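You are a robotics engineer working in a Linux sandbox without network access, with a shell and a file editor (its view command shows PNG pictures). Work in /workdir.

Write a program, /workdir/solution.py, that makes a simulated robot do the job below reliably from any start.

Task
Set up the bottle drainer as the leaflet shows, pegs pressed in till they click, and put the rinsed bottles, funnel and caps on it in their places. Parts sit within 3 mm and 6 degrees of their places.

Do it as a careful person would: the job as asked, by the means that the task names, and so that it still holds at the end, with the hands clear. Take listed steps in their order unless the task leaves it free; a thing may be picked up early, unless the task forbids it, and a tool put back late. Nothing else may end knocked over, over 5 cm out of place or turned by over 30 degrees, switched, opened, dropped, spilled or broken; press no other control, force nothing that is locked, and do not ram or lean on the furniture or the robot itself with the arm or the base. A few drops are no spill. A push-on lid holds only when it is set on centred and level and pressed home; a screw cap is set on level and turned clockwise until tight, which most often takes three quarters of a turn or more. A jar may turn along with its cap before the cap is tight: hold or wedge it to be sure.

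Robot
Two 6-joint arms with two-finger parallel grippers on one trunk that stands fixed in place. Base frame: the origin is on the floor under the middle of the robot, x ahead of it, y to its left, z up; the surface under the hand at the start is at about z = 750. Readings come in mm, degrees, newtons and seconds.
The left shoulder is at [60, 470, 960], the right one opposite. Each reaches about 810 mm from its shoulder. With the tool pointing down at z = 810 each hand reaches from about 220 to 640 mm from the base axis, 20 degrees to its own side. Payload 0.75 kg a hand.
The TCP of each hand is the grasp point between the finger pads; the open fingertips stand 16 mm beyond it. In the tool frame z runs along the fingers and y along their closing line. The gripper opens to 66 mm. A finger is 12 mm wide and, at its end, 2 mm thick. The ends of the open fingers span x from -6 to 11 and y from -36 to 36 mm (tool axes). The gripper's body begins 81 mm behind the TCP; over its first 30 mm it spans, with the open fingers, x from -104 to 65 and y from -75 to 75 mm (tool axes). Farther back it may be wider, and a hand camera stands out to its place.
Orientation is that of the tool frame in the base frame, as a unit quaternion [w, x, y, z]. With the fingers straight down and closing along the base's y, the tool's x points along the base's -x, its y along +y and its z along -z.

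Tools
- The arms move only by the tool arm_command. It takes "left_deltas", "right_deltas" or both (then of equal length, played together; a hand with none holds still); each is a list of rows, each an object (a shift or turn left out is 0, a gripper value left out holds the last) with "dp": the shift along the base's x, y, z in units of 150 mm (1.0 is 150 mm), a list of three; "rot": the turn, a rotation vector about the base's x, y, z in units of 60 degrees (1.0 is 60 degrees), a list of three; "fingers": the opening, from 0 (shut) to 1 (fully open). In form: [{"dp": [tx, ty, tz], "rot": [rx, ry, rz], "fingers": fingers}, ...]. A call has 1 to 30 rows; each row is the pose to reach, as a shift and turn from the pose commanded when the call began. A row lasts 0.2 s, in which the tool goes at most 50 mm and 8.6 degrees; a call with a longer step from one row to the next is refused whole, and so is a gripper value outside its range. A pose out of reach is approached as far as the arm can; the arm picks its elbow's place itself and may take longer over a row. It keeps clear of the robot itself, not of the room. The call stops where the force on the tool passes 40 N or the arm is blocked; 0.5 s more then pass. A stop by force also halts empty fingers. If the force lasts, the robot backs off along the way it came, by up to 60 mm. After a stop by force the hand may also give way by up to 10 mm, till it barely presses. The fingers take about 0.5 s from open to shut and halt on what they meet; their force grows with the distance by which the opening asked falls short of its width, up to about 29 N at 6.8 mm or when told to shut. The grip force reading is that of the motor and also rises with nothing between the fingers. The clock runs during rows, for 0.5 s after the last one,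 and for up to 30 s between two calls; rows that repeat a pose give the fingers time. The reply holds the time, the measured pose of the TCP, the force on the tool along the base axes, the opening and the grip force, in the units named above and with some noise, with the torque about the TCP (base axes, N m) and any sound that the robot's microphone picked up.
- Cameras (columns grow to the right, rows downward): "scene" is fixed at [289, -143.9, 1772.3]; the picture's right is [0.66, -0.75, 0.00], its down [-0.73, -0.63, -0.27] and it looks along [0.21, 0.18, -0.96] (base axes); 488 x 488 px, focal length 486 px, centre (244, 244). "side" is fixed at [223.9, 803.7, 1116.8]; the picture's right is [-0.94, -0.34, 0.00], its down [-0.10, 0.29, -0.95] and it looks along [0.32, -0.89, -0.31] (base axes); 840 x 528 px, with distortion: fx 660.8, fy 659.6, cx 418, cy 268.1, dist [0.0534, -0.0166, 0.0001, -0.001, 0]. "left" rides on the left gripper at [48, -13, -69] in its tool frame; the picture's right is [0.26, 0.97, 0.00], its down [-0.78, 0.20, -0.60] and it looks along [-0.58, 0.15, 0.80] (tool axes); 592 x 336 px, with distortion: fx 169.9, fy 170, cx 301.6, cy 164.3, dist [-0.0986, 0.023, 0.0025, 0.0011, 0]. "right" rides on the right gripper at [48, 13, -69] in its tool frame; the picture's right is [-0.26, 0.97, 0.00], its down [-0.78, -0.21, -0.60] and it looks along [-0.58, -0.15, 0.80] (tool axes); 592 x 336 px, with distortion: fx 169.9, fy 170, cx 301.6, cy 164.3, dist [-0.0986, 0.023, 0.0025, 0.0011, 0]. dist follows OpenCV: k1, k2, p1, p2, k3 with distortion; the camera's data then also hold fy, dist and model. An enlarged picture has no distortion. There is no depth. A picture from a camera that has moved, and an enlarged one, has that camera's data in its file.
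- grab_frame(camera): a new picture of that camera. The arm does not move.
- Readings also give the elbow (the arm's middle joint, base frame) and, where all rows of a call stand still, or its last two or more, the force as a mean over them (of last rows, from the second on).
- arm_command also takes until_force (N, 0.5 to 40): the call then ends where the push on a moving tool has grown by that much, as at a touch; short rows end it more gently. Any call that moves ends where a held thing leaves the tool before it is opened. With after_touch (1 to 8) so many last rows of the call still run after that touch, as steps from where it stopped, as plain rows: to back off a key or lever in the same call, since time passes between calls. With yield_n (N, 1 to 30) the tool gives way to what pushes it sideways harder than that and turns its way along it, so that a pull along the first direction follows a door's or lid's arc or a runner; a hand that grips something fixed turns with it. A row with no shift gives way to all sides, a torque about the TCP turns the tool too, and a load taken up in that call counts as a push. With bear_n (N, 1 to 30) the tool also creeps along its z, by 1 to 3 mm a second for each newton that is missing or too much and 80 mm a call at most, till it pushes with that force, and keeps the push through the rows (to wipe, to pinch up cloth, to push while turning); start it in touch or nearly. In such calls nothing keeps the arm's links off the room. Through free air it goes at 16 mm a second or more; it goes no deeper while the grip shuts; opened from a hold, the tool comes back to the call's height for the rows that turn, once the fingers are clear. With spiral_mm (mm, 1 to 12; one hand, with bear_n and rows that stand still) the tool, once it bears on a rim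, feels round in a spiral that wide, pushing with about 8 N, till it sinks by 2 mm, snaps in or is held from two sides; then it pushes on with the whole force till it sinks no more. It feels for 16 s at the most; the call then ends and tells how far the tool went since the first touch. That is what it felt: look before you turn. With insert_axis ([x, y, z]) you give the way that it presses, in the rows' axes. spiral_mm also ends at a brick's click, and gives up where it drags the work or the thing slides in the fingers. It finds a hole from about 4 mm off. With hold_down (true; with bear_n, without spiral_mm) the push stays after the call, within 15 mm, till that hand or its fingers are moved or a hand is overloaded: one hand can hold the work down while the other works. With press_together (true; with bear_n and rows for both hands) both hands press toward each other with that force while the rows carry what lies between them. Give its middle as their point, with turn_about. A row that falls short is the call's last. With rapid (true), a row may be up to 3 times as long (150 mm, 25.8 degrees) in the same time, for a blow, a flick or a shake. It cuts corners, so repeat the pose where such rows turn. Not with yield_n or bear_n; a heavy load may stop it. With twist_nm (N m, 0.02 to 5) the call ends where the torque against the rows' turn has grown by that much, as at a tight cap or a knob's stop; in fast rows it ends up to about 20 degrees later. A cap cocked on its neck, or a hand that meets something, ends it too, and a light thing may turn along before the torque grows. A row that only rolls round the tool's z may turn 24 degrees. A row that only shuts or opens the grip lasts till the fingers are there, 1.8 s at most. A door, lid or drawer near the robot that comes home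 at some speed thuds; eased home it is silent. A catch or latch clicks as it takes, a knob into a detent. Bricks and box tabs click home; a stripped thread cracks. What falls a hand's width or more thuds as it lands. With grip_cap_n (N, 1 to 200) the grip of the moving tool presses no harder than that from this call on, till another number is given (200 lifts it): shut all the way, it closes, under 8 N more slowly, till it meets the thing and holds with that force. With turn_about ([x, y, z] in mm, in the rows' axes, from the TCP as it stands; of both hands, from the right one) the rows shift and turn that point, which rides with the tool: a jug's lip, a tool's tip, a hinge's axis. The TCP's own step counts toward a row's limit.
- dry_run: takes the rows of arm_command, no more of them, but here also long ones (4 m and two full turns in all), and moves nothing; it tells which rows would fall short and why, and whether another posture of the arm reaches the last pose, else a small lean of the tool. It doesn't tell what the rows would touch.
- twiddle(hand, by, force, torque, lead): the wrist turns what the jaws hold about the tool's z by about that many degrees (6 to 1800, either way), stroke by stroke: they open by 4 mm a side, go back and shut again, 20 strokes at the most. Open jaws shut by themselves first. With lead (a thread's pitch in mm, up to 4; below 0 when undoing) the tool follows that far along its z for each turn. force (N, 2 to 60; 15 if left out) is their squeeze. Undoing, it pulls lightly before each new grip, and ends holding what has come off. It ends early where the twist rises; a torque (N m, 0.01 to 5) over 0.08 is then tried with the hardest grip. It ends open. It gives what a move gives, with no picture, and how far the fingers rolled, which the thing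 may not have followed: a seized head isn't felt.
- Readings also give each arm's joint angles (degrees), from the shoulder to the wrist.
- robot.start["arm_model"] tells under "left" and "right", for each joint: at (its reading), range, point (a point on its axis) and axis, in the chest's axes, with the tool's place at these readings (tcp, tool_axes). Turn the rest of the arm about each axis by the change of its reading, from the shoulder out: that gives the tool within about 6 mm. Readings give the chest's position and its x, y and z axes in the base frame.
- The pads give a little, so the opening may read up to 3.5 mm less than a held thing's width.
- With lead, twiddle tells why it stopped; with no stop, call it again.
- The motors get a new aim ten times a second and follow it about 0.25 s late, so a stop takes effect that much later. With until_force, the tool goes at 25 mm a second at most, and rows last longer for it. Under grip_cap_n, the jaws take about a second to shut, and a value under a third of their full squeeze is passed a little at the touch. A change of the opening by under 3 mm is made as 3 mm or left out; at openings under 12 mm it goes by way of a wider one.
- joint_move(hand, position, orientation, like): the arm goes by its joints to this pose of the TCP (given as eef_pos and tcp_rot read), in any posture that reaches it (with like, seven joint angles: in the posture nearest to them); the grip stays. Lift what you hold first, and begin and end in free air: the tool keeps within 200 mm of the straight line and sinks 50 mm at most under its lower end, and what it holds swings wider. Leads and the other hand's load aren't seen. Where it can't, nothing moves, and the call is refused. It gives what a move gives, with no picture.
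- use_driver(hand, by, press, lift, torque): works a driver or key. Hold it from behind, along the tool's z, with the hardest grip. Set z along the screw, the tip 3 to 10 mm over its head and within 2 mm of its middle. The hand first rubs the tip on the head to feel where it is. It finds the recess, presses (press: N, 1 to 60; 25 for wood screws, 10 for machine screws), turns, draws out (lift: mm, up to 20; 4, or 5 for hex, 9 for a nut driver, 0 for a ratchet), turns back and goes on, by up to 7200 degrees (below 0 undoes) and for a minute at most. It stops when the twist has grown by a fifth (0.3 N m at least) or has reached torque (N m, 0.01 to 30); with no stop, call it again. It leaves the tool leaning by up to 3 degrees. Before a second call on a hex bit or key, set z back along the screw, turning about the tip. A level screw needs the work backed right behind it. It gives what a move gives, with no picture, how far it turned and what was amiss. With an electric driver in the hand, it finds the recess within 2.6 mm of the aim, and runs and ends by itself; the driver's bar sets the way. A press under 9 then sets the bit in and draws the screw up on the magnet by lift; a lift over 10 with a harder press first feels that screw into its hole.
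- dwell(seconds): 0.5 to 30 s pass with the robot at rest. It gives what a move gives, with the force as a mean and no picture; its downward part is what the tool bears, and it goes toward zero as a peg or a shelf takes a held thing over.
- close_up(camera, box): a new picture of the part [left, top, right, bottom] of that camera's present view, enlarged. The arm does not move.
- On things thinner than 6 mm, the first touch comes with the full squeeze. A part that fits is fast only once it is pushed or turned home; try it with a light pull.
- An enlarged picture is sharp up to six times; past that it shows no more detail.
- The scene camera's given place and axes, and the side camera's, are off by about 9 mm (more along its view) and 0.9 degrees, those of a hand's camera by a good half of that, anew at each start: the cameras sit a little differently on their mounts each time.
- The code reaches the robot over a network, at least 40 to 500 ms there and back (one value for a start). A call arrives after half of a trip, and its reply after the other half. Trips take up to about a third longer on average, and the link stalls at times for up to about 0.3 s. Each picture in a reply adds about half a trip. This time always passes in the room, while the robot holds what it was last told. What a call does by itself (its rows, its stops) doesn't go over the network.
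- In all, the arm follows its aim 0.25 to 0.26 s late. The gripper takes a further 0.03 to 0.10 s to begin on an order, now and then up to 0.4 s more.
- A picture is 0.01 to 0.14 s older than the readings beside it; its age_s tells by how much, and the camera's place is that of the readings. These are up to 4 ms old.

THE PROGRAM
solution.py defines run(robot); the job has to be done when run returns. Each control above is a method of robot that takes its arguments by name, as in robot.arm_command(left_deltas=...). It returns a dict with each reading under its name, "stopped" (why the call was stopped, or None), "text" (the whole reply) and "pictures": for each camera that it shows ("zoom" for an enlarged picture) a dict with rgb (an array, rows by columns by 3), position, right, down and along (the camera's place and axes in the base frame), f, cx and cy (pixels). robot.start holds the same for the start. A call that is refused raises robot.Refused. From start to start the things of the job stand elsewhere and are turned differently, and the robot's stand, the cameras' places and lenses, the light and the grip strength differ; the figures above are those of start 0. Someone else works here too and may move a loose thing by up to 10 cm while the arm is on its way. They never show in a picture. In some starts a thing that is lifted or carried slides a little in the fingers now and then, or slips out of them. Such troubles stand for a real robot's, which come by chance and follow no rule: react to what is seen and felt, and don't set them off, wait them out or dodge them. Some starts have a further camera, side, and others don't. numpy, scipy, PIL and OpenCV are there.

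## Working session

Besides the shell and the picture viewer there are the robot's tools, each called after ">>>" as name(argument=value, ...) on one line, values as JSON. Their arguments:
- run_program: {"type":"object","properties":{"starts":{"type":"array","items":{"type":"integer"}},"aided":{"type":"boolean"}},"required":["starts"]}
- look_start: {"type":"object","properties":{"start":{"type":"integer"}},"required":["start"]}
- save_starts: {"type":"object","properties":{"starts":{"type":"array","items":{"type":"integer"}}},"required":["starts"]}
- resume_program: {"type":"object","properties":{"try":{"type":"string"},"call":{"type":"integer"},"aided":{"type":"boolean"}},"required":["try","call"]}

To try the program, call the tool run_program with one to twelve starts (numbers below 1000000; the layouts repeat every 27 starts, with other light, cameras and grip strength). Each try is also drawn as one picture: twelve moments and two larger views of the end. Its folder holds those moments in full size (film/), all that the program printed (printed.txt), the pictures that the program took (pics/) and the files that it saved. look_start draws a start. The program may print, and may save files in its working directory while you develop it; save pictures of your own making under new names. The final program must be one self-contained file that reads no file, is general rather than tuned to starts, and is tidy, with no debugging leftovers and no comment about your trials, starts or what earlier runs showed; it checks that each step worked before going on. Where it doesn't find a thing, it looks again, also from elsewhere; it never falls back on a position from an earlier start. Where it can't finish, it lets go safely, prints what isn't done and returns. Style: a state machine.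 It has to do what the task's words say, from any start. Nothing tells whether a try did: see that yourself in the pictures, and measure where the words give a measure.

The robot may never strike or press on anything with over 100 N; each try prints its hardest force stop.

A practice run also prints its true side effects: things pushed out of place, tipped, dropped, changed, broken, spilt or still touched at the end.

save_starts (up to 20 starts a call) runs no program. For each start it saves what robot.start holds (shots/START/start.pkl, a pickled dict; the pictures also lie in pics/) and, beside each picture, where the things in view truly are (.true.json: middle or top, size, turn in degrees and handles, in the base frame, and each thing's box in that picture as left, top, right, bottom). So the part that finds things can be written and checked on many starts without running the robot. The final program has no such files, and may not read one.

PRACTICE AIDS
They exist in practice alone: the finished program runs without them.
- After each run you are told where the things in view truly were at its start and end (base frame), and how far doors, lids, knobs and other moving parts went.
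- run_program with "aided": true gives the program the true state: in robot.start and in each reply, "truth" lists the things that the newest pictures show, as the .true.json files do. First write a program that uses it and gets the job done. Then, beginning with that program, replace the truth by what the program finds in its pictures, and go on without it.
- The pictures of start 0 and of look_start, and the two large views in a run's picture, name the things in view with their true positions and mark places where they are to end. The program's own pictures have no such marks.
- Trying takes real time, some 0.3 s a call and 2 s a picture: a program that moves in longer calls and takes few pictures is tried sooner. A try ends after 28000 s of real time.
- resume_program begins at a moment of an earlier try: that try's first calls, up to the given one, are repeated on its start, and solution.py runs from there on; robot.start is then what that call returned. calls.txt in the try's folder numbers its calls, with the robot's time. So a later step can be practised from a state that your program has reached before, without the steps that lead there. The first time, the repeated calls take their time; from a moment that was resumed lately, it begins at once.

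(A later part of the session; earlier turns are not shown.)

```bash
cd /workdir; cat src/e_plan.py
```

```text
# ---------------------------------------------------------------- planning

def clearances(solids, balls):
    """Each ball's distance from the nearest solid, up to 40 mm."""
    gaps = np.full(balls.shape[:-1], 40.0)
    flat, out = balls.reshape(-1, 4), gaps.reshape(-1)
    for solid in solids if len(flat) else ():
        size = np.abs(solid.pose[:3, :3]) @ solid.half + 40
        near = np.flatnonzero(np.abs(flat[:, Z] - solid.pose[Z, 3]) < size[Z] + flat[:, 3])
        near = near[(np.abs(flat[near, :2] - at(solid.pose)[:2]) < size[:2] + flat[near, 3:]).all(1)]
        out[near] = np.minimum(out[near], solid.distance(flat[near, :3]) - flat[near, 3])
    return gaps


def gap_between(balls, others):
    apart = cdist(balls.reshape(-1, 4)[:, :3], others[:, :3]) - others[:, 3]
    return (apart.min(-1).reshape(balls.shape[:-1]) - balls[..., 3]).min(-1)


def strain(q):
    """A cost of postures that are stretched or near a limit; it soars past one."""
    room = np.nan_to_num(np.minimum(q - LIMITS[:, 0], LIMITS[:, 1] - q), nan=-9)
    cost = ramp(room, np.array([10, 12, 25, 15, 20, 12]), 0) ** 2 * [1, 1, 2, 1, 1, 1] + 4 * np.maximum(-room, 0)
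    return np.where((room > -4).all(-1), cost.sum(-1), np.inf)


def crowding(gaps, least, plenty):
    """A cost of narrow gaps; it soars under the least one."""
    cost = 3 * ramp(gaps, plenty, least) ** 2 + 4 * np.maximum(least - gaps, 0)
    return np.where(gaps > least - 4, cost, np.inf)


def rate(arm, ways, opening, solids):
    """The cost of each row of tool poses, from the arm's strain and the hand's room."""
    q = arm.joints(ways)
    cost = strain(q).max(-1) + np.nan_to_num(np.ptp(q, axis=-2).max(-1) / 60) ** 2
    good = np.isfinite(cost)
    if good.any():
        gaps = clearances(solids, arm.balls(q[good], opening, load=False)).min(-2)
        tips = np.flatnonzero(hand_balls(arm.side, opening)[:, Z] > -10)
        cost[good] += crowding(gaps[:, tips].min(-1), 0, 4) + crowding(np.delete(gaps, tips, -1).min(-1), 2, 14)
    return cost


def grips(shape):
    """Poses of the tool in a thing's frame, with the cost of carrying and of setting the thing so."""
    top, rolls = shape.top, [0, 180]
    if shape.kind == 'peg':
        ideal, setting = 45, np.r_[grid([38, 50], [35, 45, 52, 60, 68], [0], [4]), grid([44], [60, 68], [0], [12.5])]
        carrying = np.r_[grid([top - 14], [0, 25, 45, 65], rolls, [4]), grid([top - 24], [70, 90, 110], rolls, [12.5])]
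    elif shape.kind == 'rail':
        ideal, setting, carrying = 25, grid([24], [0, 15, 25, 35, 45], rolls, [9]), np.zeros((0, 4))
    elif shape.kind == 'cap':
        ideal, setting = 25, grid([12], [0, 15, 25, 35, 42, 48], rolls, [8])
        carrying = np.r_[grid([9], [60, 90], rolls, [6]), grid([5], [140, 160, 180], rolls, [12])]
    elif shape.kind == 'funnel':
        ideal, setting = 30, grid([48, 59], [10, 20, 30, 40, 50, 60, 75], rolls, [7])
        carrying = grid([56], [0, 90], rolls, [7])
    else:
        ideal, setting = 60, grid(top - np.array([14, 26, 45]), [35, 45, 55, 65, 75, 90], rolls, [5])
        carrying = np.r_[grid([36, 48], [70, 90, 110, 125], rolls, [5]), grid([top - 14], [110, 140, 180], rolls, [5])]
    height, tilt, roll, depth = np.r_[setting, carrying].T
    poses = shift(np.outer(height, [0, 0, 1])) @ aimed(FACET if shape.kind == 'bottle' else 0, tilt, roll)
    poses = poses @ shift(np.outer(depth, [0, 0, -1]) - [1.5, 0, 0])
    body = hand_balls(1, shape.width + 6)
    gaps = clearances(shape.solids, carry_balls(poses, body[body[:, Z] < -50])).min(-1)
    to_carry = crowding(gaps, 2, 8) + (depth > 10) * 1.5
    to_set = np.where(np.arange(len(poses)) < len(setting), ((tilt - ideal) / 40) ** 2 + roll / 360, np.inf)
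    fit = gaps > 2
    return poses[fit], to_carry[fit], to_set[fit]


def attitudes(shape, fallen=False):
    """The ways in which a thing rests on a plane: as it was laid out, or as it may lie after a fall."""
    if not fallen:
        rests = [spin(Y, -90) if shape.kind == 'bottle' else np.eye(4)]
    elif shape.kind == 'bottle':
        rests = [spin(Y, -90), spin(X, 180), spin(X, 90)]
    else:
        rests = [spin(Y, tilt) for tilt in {'peg': [92], 'funnel': [0, 108], 'cap': [0, 90], 'rail': [0]}[shape.kind]]
    poses = []
    for rest in rests:
        rest = shift(0, 0, -carry_balls(rest, shape.balls).dot([0, 0, 1, -1]).min()) @ rest
        upright = shape.round and abs(rest[Z, Z]) > .99
        poses.append(spin(Z, np.arange(1 if upright else 30) * 12.0) @ rest)
    return np.concatenate(poses)


def roomy(shape):
    """The opening with which the fingers go around a thing."""
    return min(OPEN, shape.width + (10 if shape.kind == 'cap' else 16))


def loose(shape):
    """The opening with which the fingers let a thing go."""
    return shape.width + {'cap': 7, 'bottle': 14}.get(shape.kind, 10)


def hover_height(thing):
    """How far above its place a thing is clear of what it goes on or into."""
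    if thing.shape.kind in ('bottle', 'funnel'):
        return thing.base.shape.top - thing.place[Z, 3] + 10
    return {'peg': 17.0, 'rail': 14.0, 'cap': 20.0}[thing.shape.kind]


def rail_way(side):
    """Poses of the rail from its place, for the arm on one side.

    The corner farthest from the shoulder dips into the trough first. The rail then slides against the trough's end
    and its side, which square it, and is laid flat.
    """
    out = np.array([1, -side, 1])
    corner = out * [16.8, 109.8, 0]
    x, y, z, roll, pitch = np.transpose([(-3, -3, 13, 8, 1.2), (-3, -3, 3.5, 8, 1.2), (-3, 3, 3.5, 8, 1.2),
                                         (-3, 2.5, 3, 8, 0), (3, 1.5, 3, 8, 0), (2.5, 1.5, 2, 0, 0)])
    return shift(corner + out * np.c_[x, y, z]) @ spin(X, side * pitch) @ spin(Y, roll) @ shift(-corner)


STANDOFF, LIFT, HANDOVER_COST = 45.0, 30.0, 2.5
FACET = 4.7                                    # off its wide axis, a bottle has flats that lie well on the pads
LINE_OF_SIGHT = np.array([-.15, 0, .989])      # of a hand's camera past the fingers, in the tool frame
SPOUT_DROPS = (2.0, 12.0, 24.0, 36.0, 48.0)
Move = namedtuple('Move', 'cost arm grip drop', defaults=(0.0,))     # grip: the tool's pose in the thing's frame


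def cheapest(moves):
    return min(moves, key=lambda move: move.cost)


class Room:
    """Where things stand, and what the arms can do there."""

    def __init__(self, things):
        self.things, self.deck, self.centre, self.trays = things, None, None, []
        self.furniture = [block((100, 1100), (-900, 900), (600, TABLE)), block((-300, 165), (-700, 700), (600, 835))]

    def pose(self, thing, deck=None):
        return thing.pose if thing.seat is None else (self.deck if deck is None else deck) @ thing.seat

    def move(self, correction):
        self.deck = correction @ self.deck
        self.centre = at(self.deck)[:2]
        for solids in (self.furniture, self.trays):
            solids[:] = [solid.placed(correction) for solid in solids]
        for thing in self.things:
            thing.pose = None if thing.pose is None else correction @ thing.pose

    def add_tray(self, shape, pose):
        x, y = shape.corners.max(0)[:2]
        self.trays += [solid.placed(level(pose, 0)) for solid in open_box(x, y, 4, TABLE, TRAY, TRAY_RIM)]

    def add_backdrop(self):
        """The leaflet and the basket, as near as they may stand behind the drainer."""
        self.centre = x, y = at(self.deck)[:2]
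        board = block((0, 60), (-170, 340), (0, 290)).placed(shift(x + 118, y, TABLE) @ spin(Y, 22))
        self.furniture += [board, block((x + 80, x + 400), (y - 450, y - 165), (TABLE, TABLE + 85))]

    def fixtures(self):
        drainer = [solid.placed(self.deck) for solid in open_box(98, 128, 3, TABLE - DECK, 0, 5)]
        return self.furniture + self.trays + drainer

    def solids(self, *leaving_out):
        return self.fixtures() + [solid.placed(self.pose(thing)) for thing in self.things
                                  if thing not in leaving_out and self.pose(thing) is not None
                                  for solid in thing.shape.solids]

    def floor(self, point):
        """The height of the table, tray or deck under a point."""
        heights = np.array([TABLE, TRAY, DECK])
        probes = np.c_[np.tile(point[:2], (3, 1)), heights - 1.5, np.zeros(3)]
        return heights[clearances(self.fixtures()[len(self.furniture):], probes) < 0].max(initial=TABLE)

    def allot(self, thing):
        """Gives a place the one of the like loose parts that stands most in the open."""
        alike = [other for other in self.things
                 if other.shape is thing.shape and other.colour == thing.colour and other.seat is None]
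        found = [other for other in alike if other.pose is not None]
        if found:
            best = max(found, key=lambda other: other.pose[Y, 3] if thing.shape is CAP else other.slot or -999)
            for key in ('pose', 'slot'):
                vars(thing)[key], vars(best)[key] = vars(best)[key], vars(thing)[key]

    def takes(self, arm, thing, poses, where=None):
        """For each grip, the best way to take a thing from where it is, or from elsewhere."""
        poses = thing.shape.turns @ poses[:, None]
        tools = (self.pose(thing) if where is None else where) @ poses
        ways = [tools @ shift(0, 0, -STANDOFF), tools @ shift(0, 0, -18), tools, shift(0, 0, LIFT) @ tools]
        cost = rate(arm, np.stack(ways, 2), roomy(thing.shape), self.solids(thing))
        return [Move(row.min(), arm, turned_grips[row.argmin()]) for turned_grips, row in zip(poses, cost)]

    def sets(self, arm, thing, poses):
        """For each grip, the best way to set a thing in its place."""
        poses, solids, moves = thing.shape.turns @ poses[:, None], self.solids(thing), []
        for drop in SPOUT_DROPS if thing.shape is FUNNEL else (0.0,):
            place = shift(0, 0, drop) @ self.deck @ thing.place
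            ways = [shift(0, 0, height) @ place @ poses for height in np.linspace(0, hover_height(thing) - drop, 4)]
            ways += [place @ poses @ shift(0, 0, -back) for back in (STANDOFF / 2, STANDOFF)]
            ways += [place @ rail_way(arm.side)[-2] @ poses] if thing.shape is RAIL else []
            cost = rate(arm, np.stack(ways, 2), loose(thing.shape), solids) + drop / 12
            moves.append([Move(row.min(), arm, turned_grips[row.argmin()], drop)
                          for turned_grips, row in zip(poses, cost)])
        return [cheapest(choices) for choices in zip(*moves)]

    def final_grips(self, arm, thing):
        """The grips with which an arm can set a thing, the best first."""
        poses, to_carry, to_set = grips(thing.shape)
        fit = np.isfinite(to_set)
        moves = [Move(move.cost + cost, arm, pose) for move, pose, cost
                 in zip(self.sets(arm, thing, poses[fit]), poses[fit], (to_carry + to_set)[fit])]
        return sorted((move for move in moves if np.isfinite(move.cost)), key=lambda move: move.cost)

    def fetching(self, arms, thing):
        """The best way to take a thing, and whether it has to change hands then."""
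        poses, to_carry, _ = grips(thing.shape)
        finals = {arm: self.final_grips(arm, thing) for arm in arms}
        direct, passed = [Move(np.inf, None, None)], [Move(np.inf, None, None)]
        for arm, moves in finals.items():
            takes = self.takes(arm, thing, np.array([move.grip for move in moves])) if moves else []
            direct += [take._replace(cost=take.cost + move.cost) for take, move in zip(takes, moves)]
        for giver, taker in (arms, arms[::-1]):
            if finals[taker] and finals[taker][0].cost + HANDOVER_COST < cheapest(direct).cost:
                takes = [take._replace(cost=take.cost + cost)
                         for take, cost in zip(self.takes(giver, thing, poses), to_carry)]
                for take in sorted(takes, key=lambda take: take.cost)[:24]:
                    if take.cost + finals[taker][0].cost + HANDOVER_COST < cheapest(direct + passed).cost:
                        second = (finals[taker] if thing.shape is FUNNEL
                                  else second_grips(thing.shape, take, finals[taker]))[0]
                        passed.append(take._replace(cost=take.cost + HANDOVER_COST + second.cost))
        best = cheapest(direct + passed)
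        if not np.isfinite(best.cost):
            raise Trouble(f'no hand can bring the {thing.name} to its place')
        return best, best.cost < cheapest(direct).cost

    def relay(self, thing, first, seconds):
        """Where on the table, in front of the drainer, one hand leaves a thing for the other: the tool's pose."""
        choices = []
        for y in np.arange(-80, 81, 20):
            where = level(self.deck @ shift(-142, y, 0), TABLE)
            if clearances(self.solids(thing)[1:], carry_balls(where, thing.shape.balls)).min() > 10:
                leave = self.takes(first.arm, thing, first.grip[None], where)[0]
                take = cheapest(self.takes(seconds[0].arm, thing, np.array([move.grip for move in seconds]), where))
                choices.append(Move(leave.cost + take.cost, first.arm, where @ leave.grip))
        if not choices or not np.isfinite(cheapest(choices).cost):
            raise Trouble(f'there is no spot to leave the {thing.name} for the other hand')
        return cheapest(choices).grip

    def aside(self, arm):
        """The tool's pose for laying what it holds on a free spot, as level as the hand can."""
        shape, solids = arm.held.shape, self.solids(arm.held)
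        spots = grid(self.centre[X] + np.arange(-220, 61, 28), self.centre[Y] + np.arange(-420, 421, 28), [0])
        spots[:, Z] = [self.floor(spot) for spot in spots]
        spots = spots[spots[:, Z] < DECK]
        rests = np.r_[spin(Z, np.arange(0, 360, 15)) @ attitudes(shape, True)[0], attitudes(shape, True)[::2]]
        rolls = shape.turns[::max(1, len(shape.turns) // 12)]
        turned_tools = (rests[:, None] @ rolls).reshape(-1, 4, 4) @ inv(arm.grip)
        for swing in (0, 15, -15, 35, -35, 60, -60):
            tools = turned_tools @ spin(Y, swing)
            balls = carry_balls(tools @ arm.grip, shape.balls)
            anchors = np.c_[balls[..., :2].mean(1), (balls[..., Z] - balls[..., 3]).min(1) - 1]
            tools = (shift(spots[:, None] - anchors) @ tools).reshape(-1, 4, 4)
            cost = strain(arm.joints(tools)) + 2 * tools[:, Z, Z] + np.random.default_rng(0).random(len(tools))
            tools = tools[np.argsort(cost)[:1500]]
            balls = carry_balls(shift(0, 0, 12) @ tools @ arm.grip, shape.balls[::3])
            tools = tools[clearances(solids, balls).min(-1) > 11.5][:200]
            ways = np.stack([tools, shift(0, 0, LIFT) @ tools, tools @ shift(0, 0, -STANDOFF)], 1)
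            cost = rate(arm, ways, loose(shape), solids) if len(tools) else [np.inf]
            if min(cost) < 6:
                return tools[np.argmin(cost)]
        raise Trouble(f'there is no spot to put the {arm.held.name} down')

    def meeting(self, thing, first, seconds):
        """Where in the air one hand gives a thing to the other: its pose, and the taker's move."""
        middle = shift(-thing.shape.middle)
        attitudes = twist(np.c_[np.zeros((2500, 3)), Rotation.random(2500, 1).as_rotvec(degrees=True)])
        points = grid([270, 340, 410], [-90, 0, 90], [1010, 1080])
        poses = (shift(points)[:, None] @ attitudes @ middle).reshape(-1, 4, 4)
        giving = first.arm.joints(poses @ first.grip)
        cost = strain(giving) + np.abs(giving - first.arm.q).max(-1) / 150 + (poses[:, Z, 3] - 1000) / 200
        poses, cost, solids = poses[np.isfinite(cost)], cost[np.isfinite(cost)], self.solids(thing)
        backs = shift(np.outer([0, STANDOFF, 2 * STANDOFF], [0, 0, -1]))
        for second in seconds:
            ways = [move.arm.joints((poses @ move.grip)[:, None] @ backs) for move in (first, second)]
            total = cost + second.cost + sum(strain(q).max(-1) + np.ptp(q, axis=1).max(-1) / 50 for q in ways)
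            for k in np.argsort(total)[:min(60, np.isfinite(total).sum())]:
                hands = [move.arm.balls(q[k], OPEN, load=False) for move, q in zip((first, second), ways)]
                hands.append(carry_balls(poses[k], thing.shape.balls))
                if (min(clearances(solids, balls).min() for balls in hands) > 35
                        and gap_between(hands[0][0, -9:], hands[1][0, -9:]) > 30):
                    return poses[k], second
        raise Trouble(f'the hands cannot meet to pass the {thing.name}')


def second_grips(shape, first, moves):
    """The ways in which a second hand can grip what the first one holds, the best first."""
    backs = shift(np.outer([0, 20, STANDOFF], [0, 0, -1]))
    holding = carry_balls(first.grip, hand_balls(first.arm.side, shape.width))
    leaving = carry_balls(first.grip @ backs, hand_balls(first.arm.side, loose(shape))).reshape(-1, 4)
    found = []
    for move in moves[:12]:
        poses = shape.turns @ move.grip
        coming = carry_balls(poses[:, None] @ backs, hand_balls(move.arm.side, roomy(shape)))
        gripping = carry_balls(poses, hand_balls(move.arm.side, shape.width))
        gaps = np.minimum(gap_between(coming, holding).min(-1), gap_between(gripping, leaving))
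        found += [Move(move.cost + cost, move.arm, pose) for pose, cost in zip(poses, crowding(gaps, 2, 12))]
    return sorted(found, key=lambda move: move.cost)


def route(room, arm, goal, opening=None):
    """Waypoints to some joint angles, and the room to spare on them; the shoulder lifts the arm as needed."""
    solids, others = room.solids(arm.held), arm.partner.balls()
    lifts = grid([0, 4, 8, 13, 19, 27], [0, 4, 8, 13, 19, 27])
    best = None
    for lift in lifts[np.argsort(lifts.sum(1) + lifts.max(1) / 2)]:
        corners = [arm.q, arm.q - lift[0] * np.eye(6)[1], goal - lift[1] * np.eye(6)[1], goal]
        q = np.concatenate([np.linspace(a, b, 2 + int(np.abs(b - a).max() / 2)) for a, b in zip(corners, corners[1:])])
        balls = arm.balls(q, max(arm.opening, opening or 0))
        gaps = clearances(solids, balls).min(-1)
        gaps[::3] = np.minimum(gaps[::3], gap_between(balls[::3, ::3], others[::3]) - 10)
        gone = np.r_[0, np.cumsum(norm(np.diff(at(arm.tool(q)), axis=0)))]
        needed = np.minimum(25, np.minimum(gaps[0] - 3 + .2 * gone, gaps[-1] - 3 + .2 * (gone[-1] - gone)))
        spare = (gaps - needed).min() - 50 * (gaps.min() < min(gaps[0], 0) - 3)
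        if best is None or spare > best[0]:
            best = spare, [corners[k + 1] for k in (0, 1) if lift[k] for _ in range(2)]
        if spare >= 0:
            break
    return best[::-1]


def lookouts(room, arm, target, distances, lowest):
    """Postures in which a hand's camera sees a point past the fingers, and the lines of sight."""
    attitudes = aimed(*grid(np.arange(-180, 180, 20), np.arange(0, 91, 15), np.arange(-180, 180, 30)).T)
    sight = attitudes[:, :3, :3] @ LINE_OF_SIGHT
    steep = -sight[:, Z] > np.sin(np.radians(lowest))
    attitudes, sight = attitudes[steep], sight[steep]
    eyes = np.concatenate([shift(target - far * sight) @ attitudes for far in distances])
    q, sight = arm.joints(eyes @ shift(-at(arm.mount))), np.tile(sight, (len(distances), 1))
    good = strain(q) < 1.2
    good[good] = clearances(room.solids(), arm.balls(q[good], OPEN)[:, ::2]).min(-1) > 38
    return q[good], sight[good]


def in_sight(arm, q, points):
    """For each posture, the share of some points that a hand's camera has in its picture, clear of the fingers."""
    local = carry(inv(arm.camera(q)), points)
    fingers = carry_balls(inv(arm.mount), hand_balls(arm.side, OPEN))
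    fingers = fingers[fingers[:, Z] > 25]
    far = norm(fingers[:, :3])
    cosines = local / norm(local)[..., None] @ (fingers[:, :3] / far[:, None]).T
    hidden = (cosines > np.cos(np.arcsin(fingers[:, 3] / far) + .03)).any(-1)
    return ((np.abs(local[..., :2]) < local[..., Z:] * [1.4, .88]).all(-1) & ~hidden).mean(-1)


def outposts(room, worker, ways, points):
    """Postures, the best first, from which the idle hand sees the points that go with each of a worker's poses."""
    watcher, postures, every = worker.partner, worker.joints(ways), points.reshape(-1, 3)
    target = (at(room.deck) + 2 * every.mean(0)) / 3
    q, sight = lookouts(room, watcher, target, (300, 370, 440), 24)
    toward = target - at(watcher.camera())
    if 250 < norm(toward) < 480:
        q, sight = np.r_[[watcher.q], q], np.r_[[toward / norm(toward)], sight]
    own, far = every.mean(0) - at(worker.camera(postures[0])), np.abs(q - watcher.q).max(1)
    corners = carry(room.deck, grid([-98, 0, 98], [-128, 0, 128], [0]))
    cost = (strain(q) + 2.5 * (sight @ own / norm(own)) ** 2 + 6 * (sight[:, Z] + .6) ** 2
            + norm(at(watcher.camera(q)) - target) / 200 + np.minimum(far, 8 + far / 10) / 10
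            - 8 * in_sight(watcher, q, every) - 3 * in_sight(watcher, q, corners))
    q, cost = q[np.argsort(cost)[:600]], np.sort(cost)[:600]
    hands, lenses, solids = worker.balls(postures, load=False)[:, ::2], at(watcher.camera(q)), room.solids()
    for hand, marks in zip(hands, points):
        lines = marks[:, None] + np.linspace(.08, .6, 14)[:, None] * (lenses[:, None] - marks)[:, :, None]
        lines = np.concatenate([lines, np.zeros(lines.shape[:-1] + (1,))], -1)
        blocked = np.minimum(clearances(solids, lines).min(-1), gap_between(lines, hand)) < 3
        cost += 5 * blocked.mean(1) / len(ways)
    q = q[np.argsort(cost)[:200]]
    return q[gap_between(watcher.balls(q, OPEN)[:, ::2], np.r_[hands.reshape(-1, 4), worker.balls()]) > 45]


def telling_postures(arm, q, deck, count):
    """Those among some postures whose pictures of the deck tell most about an arm's errors."""
    loose_errors = ARM_FREEDOM * np.r_[np.ones(12), 10, 10, 1]
    seen = np.array([inv(arm.camera(q, arm.errors + step)) @ deck for step in .01 * np.diag(loose_errors)])
    slopes = np.moveaxis(untwist(inv(inv(arm.camera(q)) @ deck) @ seen), 0, -1) / .01
    news = np.einsum('nia,nib,i->nab', slopes, slopes, np.array([.4, .4, .6, .15, .15, .08]) ** -2.)
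    known, chosen, last = np.eye(15), [], arm.q
    for _ in range(count):
        gain = np.linalg.slogdet(known + news)[1] - np.abs(q - last).max(1) / 150
        known, last = known + news[gain.argmax()], q[gain.argmax()]
        chosen.append(last)
    ordered = [arm.q]
    while chosen:
        ordered.append(chosen.pop(int(np.argmin([np.abs(p - ordered[-1]).max() for p in chosen]))))
    return ordered[1:]


def fit_errors(arms, sightings, deck):
    """Fits the arms' errors and the deck's pose to the deck as their cameras saw it."""
    def unpack(values):
        errors = dict(zip(arms, values[3:].reshape(-1, 15) * ARM_FREEDOM))
        return errors, deck @ twist([20 * values[0], 20 * values[1], 0, 0, 0, 2 * values[2]])

    def misses(values):
        errors, pose = unpack(values)
        return np.concatenate([values] + [weight @ untwist(inv(arm.camera(q, errors[arm]) @ seen) @ pose)
                                          for arm, q, seen, weight in sightings])
    start = np.concatenate([np.zeros(3)] + [arm.errors / ARM_FREEDOM for arm in arms])
    result = least_squares(misses, start, loss='soft_l1', f_scale=2, max_nfev=25, xtol=1e-4)
    errors, pose = unpack(result.x)
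    for arm in arms:
        arm.errors = errors[arm]
    return pose, np.abs(result.fun[len(start):].reshape(-1, 6)).max(1)
```

```bash
cd /workdir; cat src/f_eyes.py
```

```text
# ---------------------------------------------------------------- looking

RESTING = [8, 8, .8, .4, .4, 5]         # how far a guess may be off: along and about x, y and z
LEANING = [8, 8, 5, 6, 6, 6]
IN_HAND = [4, 1, 4, 1.5, 5, 3]
SLIPPED = [8, 1, 8, 3, 8, 5]
SEATED = [3, 3, 2, 3, 3, 5]
ARMS_APART = 2, .6                      # by how much the two arms may disagree, in mm and degrees
FLAT = [3, 3, .5, .03, .03, 1]          # the deck in the scene camera, in the idle hand's and in the working hand's
ASKEW = [3, 3, 1.5, .3, .3, 1]
CLOSE_BY = [2, 2, 1.5, .25, .25, .3]
REGIONS = {'left': ((-260, 160), (90, 480)), 'middle': ((-260, 160), (-200, 200)), 'right': ((-270, 140), (-480, -90))}


class Eyes:
    """Takes pictures and finds things in them."""

    def __init__(self, robot, arms, room):
        self.robot, self.arms, self.room = robot, {arm.name: arm for arm in arms}, room
        self.scene = camera_pose(robot.start['pictures']['scene'])
        self.white = {camera: np.array([212., 212., 192.]) for camera in ('scene', 'left', 'right')}

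    def look(self, camera, points, whole=False):
        """A view of some points, enlarged as far as they allow; the arms are masked out."""
        pose = self.scene if camera == 'scene' else self.arms[camera].camera()
        first = self.robot.start['pictures'][camera]
        size, local = np.array(first['rgb'].shape[1::-1]), carry(inv(pose), points)
        local[:, Z] = np.maximum(local[:, Z], np.abs(local[:, :2]).max(1) / 2)
        pixels = cv2.projectPoints(local, np.zeros(3), np.zeros(3), lens(first), first.get('dist'))[0][:, 0]
        low, high = np.clip(pixels.min(0) - 8, 0, size), np.clip(pixels.max(0) + 8, 0, size)
        half = size * max(((high - low) / size).max(), 1 / 6) / 2
        if whole or half[X] > .42 * size[X]:
            picture = self.robot.grab_frame(camera=camera)['pictures'][camera]
        else:
            middle = np.clip((low + high) / 2, half + .01, size - half - .01)
            picture = self.robot.close_up(camera=camera, box=[*middle - half, *middle + half])['pictures']['zoom']
        view = View(picture, pose, self.white[camera])
        view.camera = camera
        for arm in self.arms.values():
            balls = arm.balls(load=False) + [0, 0, 0, 1.5 if arm.name == camera else 4]
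            view.hide_balls(balls[view.project(balls[:, :3])[1] < local[:, Z].max()])
        return view

    def without_clutter(self, view, thing=None, point=None, deck=None):
        """The view with the other things masked out, or those that may stand in front of a point."""
        cover = np.zeros_like(view.hidden)
        for other in self.room.things:
            pose = self.room.pose(other, deck)
            if pose is not None and (thing is None or other not in (thing, thing.base)):
                middle = carry(pose, [other.shape.middle])[0]
                if point is None or norm(middle - at(view.pose)) < norm(point - at(view.pose)):
                    cover |= view.silhouette(other.shape, pose)
        return view.masked(cover, 5)

    def fit(self, views, thing, guess, spread, reach=6.0):
        """Fits a thing; where a hand holds it, spread is along that tool's axes."""
        middle, about, squeeze = carry(guess, [thing.shape.middle])[0], None, np.eye(4)
        for arm in self.arms.values():
            if arm.held is thing:
                about, squeeze = arm.tool(), arm.squeeze(thing.shape, guess)
        views = [self.without_clutter(view, thing, middle) for view in views]
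        floor = self.room.floor(middle) if thing.shape.kind in ('peg', 'rail') else 0
        return Fit(views, thing.shape, thing.colour, guess, spread, about, reach, squeeze, floor)

    def best_fit(self, views, thing, starts):
        """Fits a thing from one start after the other, till a fit is beyond doubt."""
        fits = []
        for start in starts:
            if not fits or max(fit.support for fit in fits) < .85:
                fits.append(self.fit(views, thing, *start))
        return max(fits, key=lambda fit: fit.support * ramp(fit.seen, 0, 40) + .04 * (fit is fits[0]))

    def fit_loose(self, views, thing, guess, spread=RESTING):
        nearby = [(shift(offset) @ guess, spread, 3.5) for offset in grid([0, -6, 6], [0, -6, 6], [0])]
        return self.best_fit(views, thing, [(guess, spread, 6)] + nearby + [(guess, LEANING, 9)])

    def fit_held(self, views, arm):
        """Fits what a hand holds, also where it has swung or slid between the fingers."""
        swung = [(arm.tool() @ spin(Y, swing) @ arm.grip, SLIPPED, 13) for swing in (0, 10, -10, 22, -22, 36, -36)]
        return self.best_fit(views, arm.held, [(arm.load(), IN_HAND, 6), (arm.load(), IN_HAND, 3)] + swung)

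    def fit_deck(self, view, guess, spread, reach):
        return Fit([self.without_clutter(view, deck=guess)], DRAINER, 'white', guess, spread, guess, reach)

    def search_deck(self, view, middle, half, turns, spread):
        """Finds the drainer in a view from a rough idea of where it is."""
        hits = spot(view, DRAINER, 'white', shift(0, 0, DECK) @ spin(Z, turns), middle, half)
        if not any(thing.seat is not None for thing in self.room.things):
            self.white[view.camera] = whiteness(view, hits[0][1])
            view.rgb = (view.raw / self.white[view.camera]).astype(np.float32)
        return max((self.fit_deck(view, pose, spread, 12) for _, pose in hits[:3]), key=lambda fit: fit.support)

    def find_drainer(self):
        """Whether the scene camera finds the drainer; its first sight also levels that camera."""
        room, first = self.room, self.room.deck is None
        view = self.look('scene', grid([240, 740], [-340, 250], [TABLE]))
        free = np.array([1, 1, first, first, first, 1]) + .03
        turns = np.arange(-24, 25, 4) + (0 if first else yaw(room.deck))
        fit = self.search_deck(view, (480, -50), (190, 200), turns, free * [15, 15, 12, 1, 1, 4])
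        fit = self.fit_deck(self.look('scene', around(DRAINER, fit.pose, 15)), fit.pose, free * [5, 5, 9, 1, 1, 2], 4)
        if fit.support < .7 or fit.seen < 80:
            return False
        room.deck = level(fit.pose, DECK)
        if first:
            self.scene = room.deck @ inv(fit.pose) @ self.scene
            room.add_backdrop()
        return True

    def region(self, name):
        """A scene view of a part of the table, with its middle and half size."""
        limits = np.array(REGIONS[name], float) + self.room.centre[:, None]
        view = self.look('scene', grid(*limits, [TABLE, TABLE + 60]))
        return view, limits.mean(1), np.ptp(limits, axis=1) / 2 - 20

    def find_tray(self, region, shape, colour):
        view, middle, half = region
        hits = spot(view, shape, colour, shift(0, 0, TRAY_RIM) @ spin(Z, np.arange(-12, 13, 3)), middle, half)
        fits = [Fit([view], shape, colour, pose, [8, 8, 2, .4, .4, 6], reach=5) for _, pose in hits[:3]]
        pose = max(fits, key=lambda fit: fit.support).pose
        self.room.add_tray(shape, pose)
        return pose

    def search(self, region, thing, fallen):
        """The best fit of a thing in a region, among the spots where nothing known lies."""
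        view, middle, half = region
        shape, free, fits = thing.shape, self.without_clutter(view), []
        hits = spot(free, shape, thing.colour, shift(0, 0, TRAY) @ attitudes(shape, fallen), middle, half, 3)
        for score, pose in hits[:12 if fallen else 6]:
            centre = carry(pose, [shape.middle])
            seen = view.back(view.project(centre)[0], centre[0, Z] + self.room.floor(centre[0]) - TRAY)
            if score > .15:
                fits.append(self.fit([view], thing, shift((seen - centre)[0]) @ pose, RESTING, reach=5))
        return max((fit for fit in fits if fit.seen > 40), key=lambda fit: fit.support, default=None)

    def find_parts(self):
        """Finds the trays and whatever is neither in its place nor in a hand."""
        room, regions = self.room, {name: self.region(name) for name in ('left', 'right')}
        room.trays = []
        self.find_tray(regions['left'], BOTTLE_TRAY, 'black')
        holder = level(self.find_tray(regions['right'], PARTS_TRAY, 'blue'), HOLDER_TOP) @ shift(69, 0, 0)
        holder = level(Fit([regions['right'][0]], HOLDER, 'black', holder, RESTING).pose, HOLDER_TOP)
        room.trays += [solid.placed(holder) for solid in HOLDER.solids]
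        held = [arm.held for arm in self.arms.values()]
        loose_things = [thing for thing in room.things if thing.seat is None and thing not in held]
        for thing in loose_things:
            thing.pose = None if thing.slot is None else holder @ shift(0, thing.slot, 0)
        for fallen, enough in ((False, .7), (True, .7), (True, .5)):
            for thing in loose_things:
                if thing.pose is None and (fallen or thing.shape.kind != 'peg'):
                    if fallen and 'middle' not in regions:
                        regions['middle'] = self.region('middle')
                    names = regions if fallen else ['right' if thing.shape in (CAP, RAIL) else 'left']
                    fits = [fit for fit in (self.search(regions[name], thing, fallen) for name in names) if fit]
                    best = max(fits, key=lambda fit: fit.support, default=None)
                    thing.pose = best.pose if best and best.support > enough else None

    def compare(self, arm, thing, pose):
        """Three cameras' views of a thing near the deck, shifted so that they agree on where the deck is."""
        room, found = self.room, False
        points = np.r_[around(DRAINER, room.deck, 0), around(thing.shape, pose, 5)]
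        height = carry(pose, [thing.shape.middle])[0, Z] - DECK
        views = [self.look(camera, points, camera == arm.name) for camera in ('scene', arm.partner.name, arm.name)]
        for view, spread, least in zip(views, (FLAT, ASKEW, CLOSE_BY), (60, 60, 80)):
            fit = self.fit_deck(view.masked(view.silhouette(thing.shape, pose), 15), room.deck, spread, 2 * spread[X])
            own = view.camera == arm.name
            if fit.seen > least and fit.support > .75:
                if not found and (view.camera == 'scene' or norm(at(fit.pose) - at(room.deck)) > 3):
                    room.deck = level(fit.pose, DECK)
                view.pose, found = room.deck @ inv(fit.pose) @ view.pose, True
                view.doubt = (.5, .15) if own else (.5 + .007 * height, .5)
            else:
                view.doubt = (.8, .25) if own else ARMS_APART
        if not found:
            raise Trouble('the drainer is not where it was')
        return views
```

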